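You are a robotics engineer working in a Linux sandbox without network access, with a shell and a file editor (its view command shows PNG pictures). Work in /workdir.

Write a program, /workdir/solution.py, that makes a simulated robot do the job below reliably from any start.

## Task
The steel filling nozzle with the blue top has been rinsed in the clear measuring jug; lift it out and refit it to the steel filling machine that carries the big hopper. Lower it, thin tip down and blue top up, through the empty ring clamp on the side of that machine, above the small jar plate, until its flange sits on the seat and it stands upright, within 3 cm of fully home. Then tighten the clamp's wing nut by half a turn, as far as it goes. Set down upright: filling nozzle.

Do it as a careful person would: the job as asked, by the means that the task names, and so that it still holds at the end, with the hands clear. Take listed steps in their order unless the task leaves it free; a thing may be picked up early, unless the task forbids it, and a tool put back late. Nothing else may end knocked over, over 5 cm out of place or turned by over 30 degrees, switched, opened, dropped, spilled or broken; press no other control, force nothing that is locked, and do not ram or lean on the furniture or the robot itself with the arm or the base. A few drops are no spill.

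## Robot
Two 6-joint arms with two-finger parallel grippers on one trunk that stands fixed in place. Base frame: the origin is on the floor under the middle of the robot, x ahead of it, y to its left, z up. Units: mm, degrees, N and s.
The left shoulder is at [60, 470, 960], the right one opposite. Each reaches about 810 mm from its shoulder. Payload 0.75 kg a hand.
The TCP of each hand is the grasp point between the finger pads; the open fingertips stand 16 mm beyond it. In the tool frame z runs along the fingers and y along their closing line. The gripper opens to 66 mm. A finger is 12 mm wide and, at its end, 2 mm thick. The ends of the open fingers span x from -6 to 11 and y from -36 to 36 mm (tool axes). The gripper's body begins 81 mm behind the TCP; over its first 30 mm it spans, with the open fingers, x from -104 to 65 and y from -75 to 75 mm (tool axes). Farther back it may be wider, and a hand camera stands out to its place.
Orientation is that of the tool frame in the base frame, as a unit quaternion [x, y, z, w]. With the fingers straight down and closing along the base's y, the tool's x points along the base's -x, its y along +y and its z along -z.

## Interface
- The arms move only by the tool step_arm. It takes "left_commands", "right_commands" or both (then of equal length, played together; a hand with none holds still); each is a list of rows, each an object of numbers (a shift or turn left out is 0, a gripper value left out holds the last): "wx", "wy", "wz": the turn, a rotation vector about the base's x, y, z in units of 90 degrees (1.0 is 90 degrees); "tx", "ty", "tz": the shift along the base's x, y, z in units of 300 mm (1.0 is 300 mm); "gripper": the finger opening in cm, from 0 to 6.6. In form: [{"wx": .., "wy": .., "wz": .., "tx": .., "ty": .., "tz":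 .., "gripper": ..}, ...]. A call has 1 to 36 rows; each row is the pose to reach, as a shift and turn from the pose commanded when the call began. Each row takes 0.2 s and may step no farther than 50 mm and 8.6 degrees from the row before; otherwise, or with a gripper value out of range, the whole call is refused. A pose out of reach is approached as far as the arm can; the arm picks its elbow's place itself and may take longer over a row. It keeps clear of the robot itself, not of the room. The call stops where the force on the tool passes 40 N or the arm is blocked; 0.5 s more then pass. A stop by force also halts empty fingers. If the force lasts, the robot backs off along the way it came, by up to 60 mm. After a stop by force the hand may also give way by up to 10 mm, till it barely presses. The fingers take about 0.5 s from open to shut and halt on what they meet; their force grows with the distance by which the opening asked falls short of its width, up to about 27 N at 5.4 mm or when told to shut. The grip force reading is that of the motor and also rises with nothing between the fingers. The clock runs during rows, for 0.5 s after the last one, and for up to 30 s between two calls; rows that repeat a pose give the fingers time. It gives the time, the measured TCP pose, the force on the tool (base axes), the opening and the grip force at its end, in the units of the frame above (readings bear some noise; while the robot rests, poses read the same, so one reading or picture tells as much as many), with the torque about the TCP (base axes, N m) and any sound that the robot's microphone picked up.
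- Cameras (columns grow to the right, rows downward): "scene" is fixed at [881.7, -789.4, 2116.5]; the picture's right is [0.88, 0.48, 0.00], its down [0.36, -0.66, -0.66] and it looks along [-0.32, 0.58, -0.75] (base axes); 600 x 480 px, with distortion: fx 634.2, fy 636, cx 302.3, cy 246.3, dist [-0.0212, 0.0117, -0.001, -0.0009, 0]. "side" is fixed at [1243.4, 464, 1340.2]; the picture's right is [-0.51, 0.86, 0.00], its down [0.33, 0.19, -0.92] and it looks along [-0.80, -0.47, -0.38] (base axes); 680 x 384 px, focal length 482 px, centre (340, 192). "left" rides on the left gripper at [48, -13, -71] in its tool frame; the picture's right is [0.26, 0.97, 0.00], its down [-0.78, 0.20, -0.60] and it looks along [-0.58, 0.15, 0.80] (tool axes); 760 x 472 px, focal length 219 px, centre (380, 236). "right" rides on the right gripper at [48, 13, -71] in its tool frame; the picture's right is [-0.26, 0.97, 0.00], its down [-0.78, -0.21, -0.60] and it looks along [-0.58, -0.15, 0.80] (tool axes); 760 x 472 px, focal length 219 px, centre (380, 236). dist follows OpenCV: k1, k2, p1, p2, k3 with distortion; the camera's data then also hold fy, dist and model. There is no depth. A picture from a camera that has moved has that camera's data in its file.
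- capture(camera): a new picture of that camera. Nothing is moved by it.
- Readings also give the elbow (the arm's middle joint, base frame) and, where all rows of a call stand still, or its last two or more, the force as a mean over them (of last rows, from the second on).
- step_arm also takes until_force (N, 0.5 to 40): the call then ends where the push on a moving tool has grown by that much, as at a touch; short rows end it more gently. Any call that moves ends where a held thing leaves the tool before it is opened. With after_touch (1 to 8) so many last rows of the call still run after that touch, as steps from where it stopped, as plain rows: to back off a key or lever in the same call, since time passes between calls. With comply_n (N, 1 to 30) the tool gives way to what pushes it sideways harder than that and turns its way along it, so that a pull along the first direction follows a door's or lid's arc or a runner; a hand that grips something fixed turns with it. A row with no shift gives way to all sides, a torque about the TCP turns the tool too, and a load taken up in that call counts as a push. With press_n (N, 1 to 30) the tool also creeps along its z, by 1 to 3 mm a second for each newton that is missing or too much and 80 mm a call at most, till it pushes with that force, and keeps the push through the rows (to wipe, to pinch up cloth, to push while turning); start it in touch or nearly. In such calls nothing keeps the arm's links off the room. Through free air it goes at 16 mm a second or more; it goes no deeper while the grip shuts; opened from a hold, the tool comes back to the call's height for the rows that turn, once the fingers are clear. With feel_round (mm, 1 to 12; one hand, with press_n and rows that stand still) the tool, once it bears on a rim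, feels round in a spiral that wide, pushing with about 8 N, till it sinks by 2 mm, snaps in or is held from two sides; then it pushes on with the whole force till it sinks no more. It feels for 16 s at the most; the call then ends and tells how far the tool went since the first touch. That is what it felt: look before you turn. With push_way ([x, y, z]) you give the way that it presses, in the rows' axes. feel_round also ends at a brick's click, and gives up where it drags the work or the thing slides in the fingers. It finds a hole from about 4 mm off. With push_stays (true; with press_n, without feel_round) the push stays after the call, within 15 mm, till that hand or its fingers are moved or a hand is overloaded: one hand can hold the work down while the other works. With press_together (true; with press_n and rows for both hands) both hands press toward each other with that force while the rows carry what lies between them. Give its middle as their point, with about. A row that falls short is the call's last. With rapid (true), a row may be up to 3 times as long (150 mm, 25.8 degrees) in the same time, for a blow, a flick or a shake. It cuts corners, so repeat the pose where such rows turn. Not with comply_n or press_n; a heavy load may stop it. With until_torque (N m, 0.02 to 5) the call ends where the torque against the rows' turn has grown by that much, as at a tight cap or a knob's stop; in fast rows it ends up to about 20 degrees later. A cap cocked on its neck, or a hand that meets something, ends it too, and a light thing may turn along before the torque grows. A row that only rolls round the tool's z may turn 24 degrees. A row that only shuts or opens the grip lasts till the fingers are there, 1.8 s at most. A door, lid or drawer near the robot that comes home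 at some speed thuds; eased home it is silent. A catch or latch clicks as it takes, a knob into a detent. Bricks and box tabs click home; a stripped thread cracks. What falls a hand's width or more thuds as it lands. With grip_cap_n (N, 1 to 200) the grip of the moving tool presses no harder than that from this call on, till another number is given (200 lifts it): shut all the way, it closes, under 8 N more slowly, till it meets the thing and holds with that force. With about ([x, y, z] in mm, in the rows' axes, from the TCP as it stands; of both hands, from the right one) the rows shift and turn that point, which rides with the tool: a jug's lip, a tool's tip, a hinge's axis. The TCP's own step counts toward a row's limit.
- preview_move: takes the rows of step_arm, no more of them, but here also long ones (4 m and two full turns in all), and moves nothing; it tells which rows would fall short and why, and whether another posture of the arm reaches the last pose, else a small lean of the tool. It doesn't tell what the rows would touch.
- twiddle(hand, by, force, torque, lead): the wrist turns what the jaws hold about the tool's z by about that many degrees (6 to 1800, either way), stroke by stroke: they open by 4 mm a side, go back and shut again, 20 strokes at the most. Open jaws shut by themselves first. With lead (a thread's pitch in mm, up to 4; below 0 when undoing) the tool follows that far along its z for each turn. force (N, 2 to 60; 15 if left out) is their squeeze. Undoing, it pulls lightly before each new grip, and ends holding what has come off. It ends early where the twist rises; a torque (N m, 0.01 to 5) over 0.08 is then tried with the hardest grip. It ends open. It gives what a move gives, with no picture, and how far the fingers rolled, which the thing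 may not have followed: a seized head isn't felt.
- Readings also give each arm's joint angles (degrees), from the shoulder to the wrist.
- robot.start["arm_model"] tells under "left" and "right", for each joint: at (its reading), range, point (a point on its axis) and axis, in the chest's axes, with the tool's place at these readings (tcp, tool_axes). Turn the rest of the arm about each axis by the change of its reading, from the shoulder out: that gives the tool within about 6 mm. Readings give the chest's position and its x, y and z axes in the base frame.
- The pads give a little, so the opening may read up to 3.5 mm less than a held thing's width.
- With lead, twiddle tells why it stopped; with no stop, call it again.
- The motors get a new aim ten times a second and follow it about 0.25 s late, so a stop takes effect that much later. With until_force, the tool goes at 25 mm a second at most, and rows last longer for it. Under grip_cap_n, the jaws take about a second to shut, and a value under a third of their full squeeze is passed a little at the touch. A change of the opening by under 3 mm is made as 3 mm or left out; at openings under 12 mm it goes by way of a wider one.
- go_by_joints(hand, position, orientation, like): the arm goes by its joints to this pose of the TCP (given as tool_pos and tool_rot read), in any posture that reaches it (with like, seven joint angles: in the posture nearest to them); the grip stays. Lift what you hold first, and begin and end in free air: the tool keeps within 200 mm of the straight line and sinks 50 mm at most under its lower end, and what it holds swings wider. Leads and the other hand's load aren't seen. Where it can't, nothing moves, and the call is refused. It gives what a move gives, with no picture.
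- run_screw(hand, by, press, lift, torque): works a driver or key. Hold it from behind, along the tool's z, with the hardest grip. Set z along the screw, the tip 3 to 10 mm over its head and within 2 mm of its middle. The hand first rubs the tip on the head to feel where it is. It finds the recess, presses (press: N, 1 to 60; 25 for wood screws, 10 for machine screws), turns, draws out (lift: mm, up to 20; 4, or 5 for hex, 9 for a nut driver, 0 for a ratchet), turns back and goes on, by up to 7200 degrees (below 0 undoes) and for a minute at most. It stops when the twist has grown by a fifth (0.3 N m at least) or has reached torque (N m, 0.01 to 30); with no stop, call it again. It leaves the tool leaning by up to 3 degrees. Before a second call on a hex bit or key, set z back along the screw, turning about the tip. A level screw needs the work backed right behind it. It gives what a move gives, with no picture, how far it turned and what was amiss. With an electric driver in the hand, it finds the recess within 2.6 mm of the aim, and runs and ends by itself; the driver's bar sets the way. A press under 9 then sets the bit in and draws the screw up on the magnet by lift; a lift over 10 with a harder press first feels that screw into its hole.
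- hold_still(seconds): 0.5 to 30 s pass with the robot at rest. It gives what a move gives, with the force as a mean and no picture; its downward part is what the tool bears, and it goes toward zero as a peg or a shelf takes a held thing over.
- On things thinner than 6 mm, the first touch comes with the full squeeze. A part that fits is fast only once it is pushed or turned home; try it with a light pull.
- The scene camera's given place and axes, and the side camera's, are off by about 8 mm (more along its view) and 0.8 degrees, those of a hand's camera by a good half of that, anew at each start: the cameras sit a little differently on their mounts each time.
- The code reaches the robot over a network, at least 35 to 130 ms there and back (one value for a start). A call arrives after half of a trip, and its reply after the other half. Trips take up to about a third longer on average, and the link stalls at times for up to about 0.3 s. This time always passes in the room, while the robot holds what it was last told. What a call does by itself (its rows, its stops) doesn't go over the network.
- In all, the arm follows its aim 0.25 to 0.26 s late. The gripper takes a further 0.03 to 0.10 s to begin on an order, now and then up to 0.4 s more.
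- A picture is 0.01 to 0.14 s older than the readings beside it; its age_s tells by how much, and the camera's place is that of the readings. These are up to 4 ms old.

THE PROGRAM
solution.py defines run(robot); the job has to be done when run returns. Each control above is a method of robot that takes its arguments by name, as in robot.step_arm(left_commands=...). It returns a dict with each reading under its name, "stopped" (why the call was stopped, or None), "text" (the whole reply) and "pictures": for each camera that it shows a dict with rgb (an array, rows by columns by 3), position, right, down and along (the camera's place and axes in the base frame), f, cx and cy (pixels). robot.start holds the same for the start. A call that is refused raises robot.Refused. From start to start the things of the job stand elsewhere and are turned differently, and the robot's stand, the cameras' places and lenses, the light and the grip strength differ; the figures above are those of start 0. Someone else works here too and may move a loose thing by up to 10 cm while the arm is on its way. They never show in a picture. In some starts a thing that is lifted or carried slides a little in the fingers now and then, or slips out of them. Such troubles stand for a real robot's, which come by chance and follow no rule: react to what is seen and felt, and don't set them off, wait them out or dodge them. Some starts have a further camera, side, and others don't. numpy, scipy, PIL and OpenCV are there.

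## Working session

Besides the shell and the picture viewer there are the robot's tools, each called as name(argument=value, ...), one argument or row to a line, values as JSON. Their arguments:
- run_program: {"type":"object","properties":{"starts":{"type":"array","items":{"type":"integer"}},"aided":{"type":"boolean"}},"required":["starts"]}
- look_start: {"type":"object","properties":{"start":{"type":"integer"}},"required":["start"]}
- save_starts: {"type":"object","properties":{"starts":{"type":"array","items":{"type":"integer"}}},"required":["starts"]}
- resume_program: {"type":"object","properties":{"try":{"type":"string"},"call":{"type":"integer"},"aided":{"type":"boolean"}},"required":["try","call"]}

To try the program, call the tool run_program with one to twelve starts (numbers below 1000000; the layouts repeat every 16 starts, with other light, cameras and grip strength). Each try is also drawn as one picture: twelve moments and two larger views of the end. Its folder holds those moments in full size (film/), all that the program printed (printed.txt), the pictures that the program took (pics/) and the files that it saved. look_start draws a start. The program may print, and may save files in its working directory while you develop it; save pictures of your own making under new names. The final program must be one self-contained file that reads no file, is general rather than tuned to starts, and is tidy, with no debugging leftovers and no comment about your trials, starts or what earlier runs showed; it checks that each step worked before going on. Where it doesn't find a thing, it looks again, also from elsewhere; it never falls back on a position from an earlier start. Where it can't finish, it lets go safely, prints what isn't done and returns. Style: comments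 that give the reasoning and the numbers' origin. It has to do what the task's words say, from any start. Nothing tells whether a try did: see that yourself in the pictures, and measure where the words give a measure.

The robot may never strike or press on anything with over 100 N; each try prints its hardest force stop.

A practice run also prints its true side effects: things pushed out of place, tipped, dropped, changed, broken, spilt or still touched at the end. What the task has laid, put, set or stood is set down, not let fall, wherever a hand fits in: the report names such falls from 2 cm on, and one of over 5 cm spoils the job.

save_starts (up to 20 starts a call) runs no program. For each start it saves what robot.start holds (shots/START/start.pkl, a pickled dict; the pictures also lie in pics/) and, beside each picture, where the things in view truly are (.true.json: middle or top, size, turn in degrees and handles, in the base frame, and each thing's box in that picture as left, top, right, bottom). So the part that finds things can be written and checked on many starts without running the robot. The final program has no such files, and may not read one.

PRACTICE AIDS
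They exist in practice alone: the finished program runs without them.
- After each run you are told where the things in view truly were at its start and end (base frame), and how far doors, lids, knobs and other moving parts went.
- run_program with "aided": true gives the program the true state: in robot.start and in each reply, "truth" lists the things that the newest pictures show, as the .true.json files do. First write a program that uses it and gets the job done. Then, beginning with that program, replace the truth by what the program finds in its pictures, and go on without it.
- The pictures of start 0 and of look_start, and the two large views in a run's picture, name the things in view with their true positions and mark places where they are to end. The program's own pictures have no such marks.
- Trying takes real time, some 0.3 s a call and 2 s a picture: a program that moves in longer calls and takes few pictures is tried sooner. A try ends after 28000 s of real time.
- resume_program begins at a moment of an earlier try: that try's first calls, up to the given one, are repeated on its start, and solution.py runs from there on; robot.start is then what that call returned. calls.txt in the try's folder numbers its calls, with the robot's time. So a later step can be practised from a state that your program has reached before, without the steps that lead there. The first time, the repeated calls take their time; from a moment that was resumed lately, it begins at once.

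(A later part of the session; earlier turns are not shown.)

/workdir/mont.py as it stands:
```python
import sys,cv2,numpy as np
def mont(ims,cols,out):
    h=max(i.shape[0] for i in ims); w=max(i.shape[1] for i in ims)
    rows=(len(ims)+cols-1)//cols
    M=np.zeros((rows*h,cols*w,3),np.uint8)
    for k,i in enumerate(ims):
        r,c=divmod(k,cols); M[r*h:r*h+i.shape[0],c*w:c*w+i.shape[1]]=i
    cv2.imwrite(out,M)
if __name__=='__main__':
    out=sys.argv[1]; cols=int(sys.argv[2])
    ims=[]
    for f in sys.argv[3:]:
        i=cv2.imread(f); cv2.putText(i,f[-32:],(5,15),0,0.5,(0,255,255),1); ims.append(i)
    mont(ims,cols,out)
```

View /workdir/v/a.png

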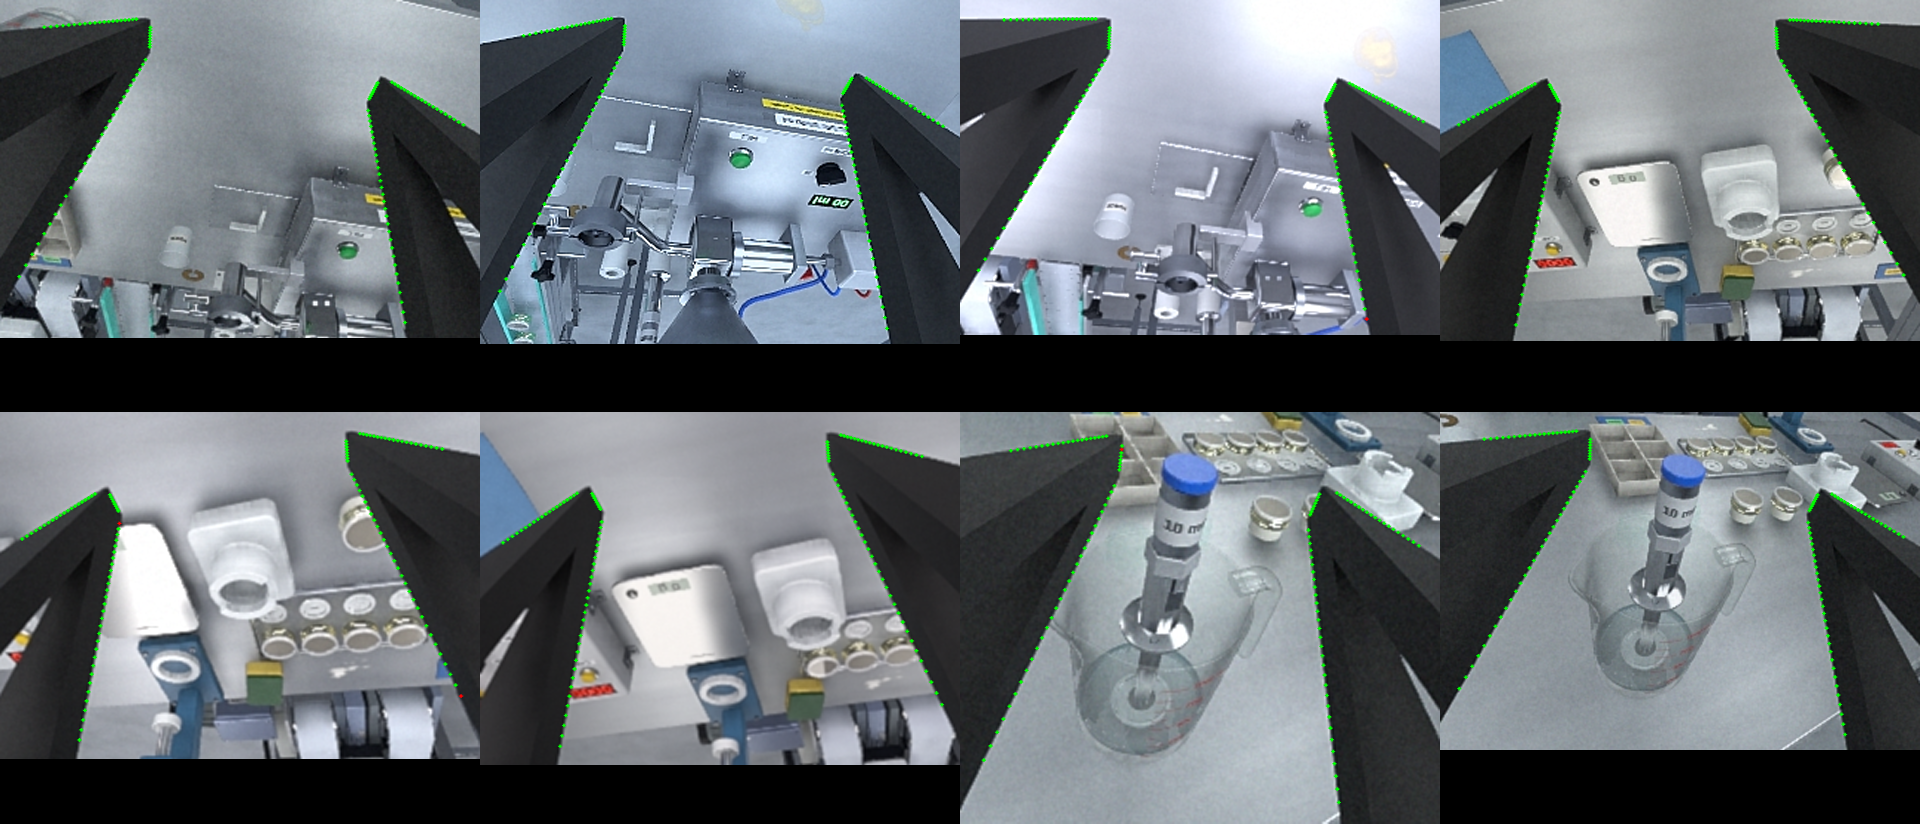

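```bash
cd /workdir; ls; cat kin.py; cat exp_base.py
```

```text
e1.py
e2.py
e3.py
e4.py
exp_base.py
fing.npy
fing.pkl
kin.py
mont.py
pics
runs
shots
solution.py
start0
summ.py
t1.py
t2.py
t3.py
t4.py
t5.py
t6.py
t7.py
t8.py
v
vis.py
zoom.py
import numpy as np
from scipy.spatial.transform import Rotation as Rot

def rotv(v):
    return Rot.from_rotvec(v).as_matrix()

def tool_rot(yaw, pitch=0.0, roll=0.0):
    """fingers point along heading yaw, pitch degrees below level; roll 0: camera on top"""
    base = np.array([[0, 0, 1.], [0, -1, 0], [1, 0, 0]])
    return Rot.from_euler('ZYX', [yaw, pitch, roll], degrees=True).as_matrix() @ base

class Kin:
    IDX = [0, 1, 3, 4, 5, 6]
    def __init__(self, start, side):
        m = start['arm_model'][side]
        C = np.array(start['chest axes']).T
        o = np.array(start['chest position'])
        self.at = np.array(m['at'])[self.IDX]
        self.rng = np.array(m['range'])[self.IDX]
        self.pt = np.array(m['point'])[self.IDX] @ C.T + o
        ax = np.array(m['axis'])[self.IDX] @ C.T
        self.ax = ax / np.linalg.norm(ax, axis=1)[:, None]
        self.tcp = C @ m['tcp'] + o
        self.R0 = Rot.from_matrix(C @ np.array(m['tool_axes']).T).as_matrix()
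    def fk(self, q):
        R = np.eye(3); t = np.zeros(3); P = []; A = []
        for i in range(6):
            P.append(R @ self.pt[i] + t); A.append(R @ self.ax[i])
            Ri = rotv(self.ax[i] * np.radians(q[i] - self.at[i]))
            t = t + R @ (self.pt[i] - Ri @ self.pt[i]); R = R @ Ri
        return R @ self.tcp + t, R @ self.R0, np.array(P), np.array(A)
    def ik(self, p, R, q0, n=60):
        q = np.array(q0, float)
        for _ in range(n):
            pc, Rc, P, A = self.fk(q)
            e = np.r_[p - pc, 200 * Rot.from_matrix(R @ Rc.T).as_rotvec()]
            if np.abs(e).max() < 0.05: break
            J = np.r_[np.cross(A, pc - P).T, 200 * A.T]
            dq = np.degrees(J.T @ np.linalg.solve(J @ J.T + 25 * np.eye(6), e))
            dq *= min(1, 25 / np.abs(dq).max())
            q = np.clip(q + dq, self.rng[:, 0], self.rng[:, 1])
        return q, np.linalg.norm(e)
    def iks(self, p, R):
        out = []
        for q4 in (-135, -45, 45, 135):
            for q5 in (-40, 40):
                for q6 in (-100, 100):
                    best = None
                    az = np.arctan2(*(p - 200 * R[:, 2] - self.pt[1])[1::-1])
                    az0 = np.arctan2(*(self.pt[4] - self.pt[1])[1::-1])
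                    q1 = self.at[0] + np.degrees(az - az0) * self.ax[0][2]
                    q, e = self.ik(p, R, [q1, 0, 90, q4, q5, q6])
                    if e < 1 and not any(np.abs(q - o).max() < 3 for o in out): out.append(q)
        return out
import pickle
LOG=[]
class Arm:
    def __init__(s, robot, side):
        s.r=robot; s.side=side; s.k=Kin(robot.start,side) if 'arm_model' in robot.start else None; s.last=robot.start
        s.cp=s.pos(); s.cR=s.rot()
    def pos(s): return np.array(s.last[s.side+'_tool_pos'])
    def rot(s): return Rot.from_quat(s.last[s.side+'_tool_rot']).as_matrix()
    def q(s): return np.array(s.last[s.side+'_joint angles'])[Kin.IDX]
    def log(s,tag,r):
        if s.side+'_tool_pos' in r: s.last=r
        LOG.append((tag,r,s.cp.copy(),s.cR.copy()))
        pickle.dump(LOG,open('log.pkl','wb'))
        e=Rot.from_matrix(s.rot()@s.cR.T).as_rotvec(degrees=True)
        print(tag,'t',r.get('clock'),'stop',r.get('stopped'),'pos',s.pos(),'err',np.round(s.pos()-s.cp,1),np.round(e,1),'F',s.last[s.side+'_wrist_force'],'T',s.last[s.side+'_ft_torque'],'w',s.last[s.side+'_gripper_width'],s.last[s.side+'_finger_force'],'q',s.q(),'pics',list(r.get('pictures',{})))
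        for t in r.get('truth',[]) or []:
            if isinstance(t,dict) and t['name'] in('wide filling nozzle','clamp wing nut','nozzle clamp'): (print if tag in ('cap','T') else (lambda *a:0))('     ',{k:v for k,v in t.items() if k in('name','centre','tilt','yaw','foot_top_z','now')})
        return r
    def joints(s,p,R,q=None):
        kw={}
        if q is not None: kw['like']=[float(x) for x in (q[0],q[1],0,q[2],q[3],q[4],q[5])]
        r=s.r.go_by_joints(hand=s.side,position=[float(x) for x in p],orientation=[float(x) for x in Rot.from_matrix(R).as_quat()],**kw)
        s.cp=np.array(p,float); s.cR=R
        return s.log('joints',r)
    def move(s,p,R=None,step=25,grip=None,hold=0,tag='move',dstep=6,**kw):
        R=s.cR if R is None else R
        d=np.array(p,float)-s.cp; w=Rot.from_matrix(R@s.cR.T).as_rotvec(degrees=True)
        n=int(max(1,np.ceil(np.linalg.norm(d)/step),np.ceil(np.linalg.norm(w)/dstep)))
        rows=[]
        for i in list(range(1,n+1))+[n]*hold:
            a=i/n
            row=dict(zip(('tx','ty','tz','wx','wy','wz'),map(float,np.r_[a*d/300,a*w/90])))
            if grip is not None: row['gripper']=grip/10
            rows.append(row)
        r=s.r.step_arm(**{s.side+'_commands':rows},**kw)
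        s.cp=np.array(p,float); s.cR=R
        return s.log(tag,r)
    def cap(s,cam=None,tag='cap'):
        r=s.r.capture(camera=cam or s.side)
        return s.log(tag,r)
    def settle(s,p,R,n=4,tol=1.0):
        for i in range(n):
            e=np.array(p)-s.pos(); w=Rot.from_matrix(R@s.rot().T).as_rotvec()
            if np.abs(e).max()<tol and np.linalg.norm(w)<0.008: break
            s.move(s.cp+e,rotv(w)@s.cR,step=5,tag='settle')
```

```bash
cd /workdir; cat vis.py; cat t3.py; cat t8.py; ls runs/*
```

```text
import cv2
import numpy as np
from scipy.spatial.transform import Rotation as Rot
from scipy.optimize import least_squares
from scipy.ndimage import map_coordinates

def unit(v):
    return v / np.linalg.norm(v, axis=-1, keepdims=True)

class View:
    def __init__(self, pic):
        self.rgb = np.asarray(pic['rgb'])
        self.pos = np.array(pic['position'], float)
        self.R = Rot.from_matrix(np.array([pic['right'], pic['down'], pic['along']], float).T).as_matrix()
        self.K = np.array([[pic['f'], 0, pic['cx']], [0, pic.get('fy', pic['f']), pic['cy']], [0, 0, 1.]])
        self.dist = np.array(pic.get('dist', np.zeros(5)), float)
        self.grey = cv2.cvtColor(self.rgb, cv2.COLOR_RGB2GRAY)
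    def project(self, P):
        c = (np.asarray(P, float) - self.pos) @ self.R
        z = np.maximum(c[..., 2], 1e-3)
        x, y = c[..., 0] / z, c[..., 1] / z
        k1, k2, p1, p2, k3 = self.dist
        r2 = np.minimum(x * x + y * y, 1.0)
        g = 1 + r2 * (k1 + r2 * (k2 + r2 * k3))
        x, y = x * g + 2 * p1 * x * y + p2 * (r2 + 2 * x * x), y * g + 2 * p2 * x * y + p1 * (r2 + 2 * y * y)
        return np.stack([self.K[0, 0] * x + self.K[0, 2] - 0.5, self.K[1, 1] * y + self.K[1, 2] - 0.5], -1)
    def rays(self, uv):
        uv = np.asarray(uv, float)
        xy = cv2.undistortPoints(uv.reshape(-1, 1, 2) + 0.5, self.K, self.dist).reshape(-1, 2)
        return (unit(np.c_[xy, np.ones(len(xy))]) @ self.R.T).reshape(uv.shape[:-1] + (3,))

def level(view, heading=None):
    seg = cv2.createLineSegmentDetector().detect(view.grey)[0].reshape(-1, 2, 2)
    L = np.linalg.norm(seg[:, 0] - seg[:, 1], axis=1)
    seg, L = seg[L > 14], L[L > 14]
    r = view.rays(seg)
    n = unit(np.cross(r[:, 0], r[:, 1]))
    sig = np.hypot(0.5 / L, 0.004)
    g = np.radians(np.arange(-9, 9.1, 1.0))
    W = np.stack(np.meshgrid(g, g, g), -1).reshape(-1, 3)
    A = Rot.from_rotvec(W).as_matrix()
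    best = []
    for Ai in np.array_split(A, 20):
        e = np.abs(np.einsum('si,aij->asj', n, Ai)).min(2)
        best.append((np.exp(-0.5 * (e / np.hypot(sig, 0.008)) ** 2) * np.minimum(L, 80)).sum(1))
    best = np.concatenate(best)
    A = A[np.argmax(best)]
    for it in range(12):
        d = n @ A
        j = np.abs(d).argmin(1); e = d[np.arange(len(d)), j]
        s = np.hypot(sig, 0.008 * 0.6 ** it)
        w = np.exp(-0.5 * (e / (2 * s)) ** 2) / s ** 2
        J = np.cross(A.T[j], n)
        H = J.T @ (J * w[:, None])
        A = Rot.from_rotvec(-np.linalg.solve(H, J.T @ (w * e))).as_matrix() @ A
    ok = np.abs(e) < 2 * sig
    return A.T, np.degrees(np.sqrt(np.diag(np.linalg.inv(H)))), [int((ok & (j == a)).sum()) for a in range(3)], (seg, j, ok)

def profiles(img, uv, nrm, reach, step=0.5):
    """gradient along each normal, averaged over 3 px along the edge"""
    s = np.arange(-reach - 1, reach + 1 + 1e-6, step)
    tan = nrm[:, ::-1] * [-1, 1]
    out = 0
    for t in (-1.0, 0.0, 1.0):
        p = (uv[:, None] + s[None, :, None] * nrm[:, None] + t * tan[:, None]).astype(np.float32)
        out = out + cv2.remap(img, p[..., 0], p[..., 1], cv2.INTER_CUBIC, borderMode=cv2.BORDER_REPLICATE) / 3
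    k = int(round(1 / step))
    return s[k:-k], (out[:, 2 * k:] - out[:, :-2 * k]) / 2

def outline(view, parts):
    """parts: list of (points (n,3), polarity). Gives the midpoints in px, their normals, polarity, part number."""
    P = np.concatenate([p for p, _ in parts], -2)
    n = np.array([p.shape[-2] for p, _ in parts])
    keep = np.delete(np.arange(n.sum()), n.cumsum() - 1)
    uv = view.project(P)
    a, b = uv[..., keep, :], uv[..., keep + 1, :]
    t = (b - a) / np.maximum(np.linalg.norm(b - a, axis=-1, keepdims=True), 1e-9)
    mid = view.project((P[..., keep, :] + P[..., keep + 1, :]) / 2)
    return mid, t[..., ::-1] * [1, -1], np.repeat([s for _, s in parts], n - 1), np.repeat(np.arange(len(n)), n - 1)

def line(a, b, n):
    return np.linspace(a, b, n + 1)

def find_edges(img, uv, nrm, pol, reach, g0):
    s, g = profiles(img, uv, nrm, reach + 1)
    g = np.where(pol[:, None] == 0, np.abs(g), pol[:, None] * g)
    c = g[:, 1:-1]
    peak = (c > g[:, :-2]) & (c >= g[:, 2:]) & (c > 0)
    sc = peak * c / (np.abs(c) + 2 * g0) * np.exp(-0.5 * (s[1:-1] / (0.7 * reach)) ** 2)
    j = sc.argmax(1) + 1
    i = np.arange(len(j))
    a, b, c = g[i, j - 1], g[i, j], g[i, j + 1]
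    d = s[j] + 0.25 * (a - c) / np.minimum(a - 2 * b + c, -1e-6)
    h, w = img.shape
    inside = (uv[:, 0] > 3) & (uv[:, 0] < w - 4) & (uv[:, 1] > 3) & (uv[:, 1] < h - 4)
    wt = inside * (sc.max(1) > 0) * b * b / (b * b + g0 * g0)
    return np.where(wt > 0, d, 0), wt

def fit_multi(views, model, x0, sd, reaches, g0=3.0, xp=None):
    x = np.array(x0, float); sd = np.array(sd, float); xp = x.copy() if xp is None else xp
    for reach in reaches:
        J = []; D = []; W = []; info = []
        for k, v in enumerate(views):
            uv, nrm, pol, part = outline(v, model(x, k))
            d, w = find_edges(v.grey.astype(np.float32), uv, nrm, pol, reach, g0)
            Jk = np.zeros((len(d), len(x)))
            for i in (model.deps(k) if hasattr(model, 'deps') else range(len(x))):
                e = np.zeros(len(x)); e[i] = sd[i] * 1e-3
                Jk[:, i] = ((outline(v, model(x + e, k))[0] - uv) * nrm).sum(1) / e[i]
            J.append(Jk); D.append(d); W.append(w); info.append((uv, nrm, d, w, part))
        J, D, W = np.concatenate(J), np.concatenate(D), np.concatenate(W)
        dx = np.zeros(len(x)); c = max(0.4, reach / 3)
        for _ in range(5):
            w = W / (1 + ((D - J @ dx) / c) ** 2) ** 2 / c ** 2
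            H = J.T @ (J * w[:, None]) + np.diag(sd ** -2)
            dx = np.linalg.solve(H, J.T @ (w * D) + (xp - x) / sd ** 2)
        x += dx
    return x, np.sqrt(np.diag(np.linalg.inv(H))), info

def draw(view, info, k=3, half=None):
    uv, nrm, d, w, part = info
    lo = np.maximum(uv.min(0) - 12, 0).astype(int); hi = (uv.max(0) + 12).astype(int)
    im = view.rgb[lo[1]:hi[1], lo[0]:hi[0], ::-1]
    if half: k = half / max(im.shape[:2])
    im = cv2.resize(im, None, fx=k, fy=k, interpolation=cv2.INTER_CUBIC)
    for p, dd, ww in zip(uv, d, w):
        cv2.circle(im, tuple(np.round(((p - lo + .5) * k - .5) * 16).astype(int)), 20, (0, 255, 0) if ww > .4 and abs(dd) < .6 else (0, 0, 255), -1, cv2.LINE_AA, 4)
    return im

def edge_field(img, blur, g0=3.0):
    """edge direction at each pixel, with and without sign, smeared by blur px"""
    s = cv2.GaussianBlur(img.astype(np.float32), (0, 0), 0.7)
    gx, gy = cv2.Sobel(s, cv2.CV_32F, 1, 0, scale=0.125), cv2.Sobel(s, cv2.CV_32F, 0, 1, scale=0.125)
    m = gx * gx + gy * gy + g0 * g0
    F = np.dstack([gx / np.sqrt(m), gy / np.sqrt(m), (gx * gx - gy * gy) / m, 2 * gx * gy / m])
    return cv2.GaussianBlur(F, (0, 0), blur)

def match(field, uv, nrm, pol):
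    uv = uv.astype(np.float32)
    F = cv2.remap(field, uv[..., 0], uv[..., 1], cv2.INTER_LINEAR)
    nx, ny = nrm[..., 0], nrm[..., 1]
    return np.where(pol == 0, F[..., 2] * (nx * nx - ny * ny) + F[..., 3] * 2 * nx * ny, pol * (F[..., 0] * nx + F[..., 1] * ny))

def grid(*axes):
    return np.stack(np.meshgrid(*axes, indexing='ij'), -1).reshape(-1, len(axes))
import pickle,sys,time
from vis import *
from mont import mont
np.set_printoptions(precision=2,suppress=True)
def views(run):
    L=pickle.load(open(run+'/log.pkl','rb')); out=[]; tcp=None
    for tag,r,cp,cR in L:
        for s in('left','right'):
            if s+'_tool_pos' in r: last=r
        for cam,p in r.get('pictures',{}).items():
            v=View(p); v.cam=cam; v.truth=r.get('truth')
            C=level(v)[0]; v.R=C@v.R
            if cam in('left','right'):
                t=np.array(last[cam+'_tool_pos']); v.pos=t+C@(v.pos-t); v.tcp=t; v.TR=C@Rot.from_quat(last[cam+'_tool_rot']).as_matrix()
            out.append(v)
    return out
def rect(v,O,ex,ey,hw,hh,k,grid=10):
    u,w=np.meshgrid(np.arange(-hw*k,hw*k)/k,np.arange(-hh*k,hh*k)/k)
    uv=v.project(np.array(O)+u[...,None]*np.array(ex)+w[...,None]*np.array(ey)).astype(np.float32)
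    im=cv2.remap(v.rgb[...,::-1].copy(),uv[...,0],uv[...,1],cv2.INTER_CUBIC)
    if grid:
        for a in range(-(hw//grid)*grid,hw,grid):
            for b in range(-(hh//grid)*grid,hh,grid):
                cv2.circle(im,(int((a+hw)*k),int((b+hh)*k)),2 if a==0 or b==0 else 1,(0,0,255) if a%50 or b%50 else (0,255,255),-1)
    return im
if __name__=='__main__':
    V=views('runs/002_start0')
    ims=[rect(v,[750,320,1032],[0,-1,0],[-1,0,0],80,60,6) for v in V[:4]]
    mont(ims,2,'v/a.png')
    ims=[]
    for v in V[4:7]+V[8:]:
        d=np.array([475,53,0])-v.pos; d[2]=0; d=unit(d)
        ims.append(rect(v,[475,53,972],[d[1],-d[0],0],[0,0,-1],50,130,4))
    mont(ims,4,'v/b.png')
import pickle,sys,time
from vis import *
from mont import mont
np.set_printoptions(precision=2,suppress=True,linewidth=200)
data=pickle.load(open('fing.pkl','rb')); del data[32:35]
def nominal(side):
    s=-1 if side=='left' else 1
    R=Rot.from_matrix(np.array([[-.259*s,.966,0],[-.775,-.207*s,-.597],[-.577,-.154*s,.802]]).T).as_matrix()
    return np.array([48,13*s,-71.]),R
V=[]
for side,s,v,w in data:
    v.pos,v.R=nominal(side); V.append(v); v.grey=(60*np.log(np.minimum(v.grey,140)+10.)).astype(np.float32)
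cam=[k if k<32 else 0 for k in range(len(V))]
def fingers(g,w):
    xa,ya,za,xa2,ya2,xb,yc,xc2,yc2=g; parts=[]
    for s in(-1,1):
        A=np.array([xa,s*(w/2+ya),za]);A2=np.array([xa2,s*(w/2+ya2),za-55]);B=np.array([xb,s*(w/2+ya),za])
        C=np.array([xb,s*(w/2+yc),za]);C2=np.array([xc2,s*(w/2+yc2),za-25])
        parts+=[(line(A2,A+(A2-A)*.03,30),s),(line(A+(B-A)*.15,B+(A-B)*.15,8),s),(line(C+(C2-C)*.05,C2,20),s)]
    return parts
def model(x,k):
    c=x[9+6*cam[k]:15+6*cam[k]]; R=Rot.from_rotvec(np.radians(c[3:])).as_matrix(); p=V[k].pos
    return [((P-p-c[:3])@R+p,s) for P,s in fingers(x[:9],data[k][3])]
model.deps=lambda k:list(range(9))+list(range(9+6*cam[k],15+6*cam[k]))
x=np.r_[-4,0,16,-22,3,6,2,12,12,np.zeros(6*32)]; sd=np.r_[[10]*9,[3,3,3,.3,.3,.3]*32]
xp=x.copy()
if len(sys.argv)>1: x=np.load('fing.npy')
g=np.arange(-9,9.1,1.5); G=grid(g,g,g)
for rep in range(3):
  for k in range(32):
    uv,nrm,pol,part=outline(V[k],[(P-G[:,None],s) for P,s in fingers(x[:9],66)])
    sc=match(edge_field(V[k].grey,3,8),uv,nrm,pol).mean(1)
    x[9+6*k:15+6*k]=np.r_[G[sc.argmax()],0,0,0]
  x,s,info=fit_multi(V,model,x,sd,[6,6,4,4,3,2,2,2],g0=8,xp=xp)
np.save('fing.npy',x)
print(x[:9],s[:9]); c=x[9:].reshape(-1,6); print(c.mean(0),c.std(0),np.abs(c).max(0)); print(c[[0,1,2,3,16,17]],s[9:21])
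print([round(float(((np.abs(i[2])<.6)&(i[3]>.5)).mean()),2) for i in info])
mont([draw(V[k],info[k],half=480) for k in (0,3,5,16,21,24,32,33)],4,'v/a.png')
runs/002_start0:
calls.txt
film
film.png
log.pkl
pics
printed.txt
solution.py

runs/003_start0:
calls.txt
film
film.png
log.pkl
pics
printed.txt
solution.py

runs/004_start0:
calls.txt
film
film.png
log.pkl
pics
printed.txt
solution.py

runs/005_start0:
calls.txt
film
film.png
log.pkl
pics
printed.txt
solution.py

runs/006_start0:
calls.txt
film
film.png
log.pkl
printed.txt
solution.py
```

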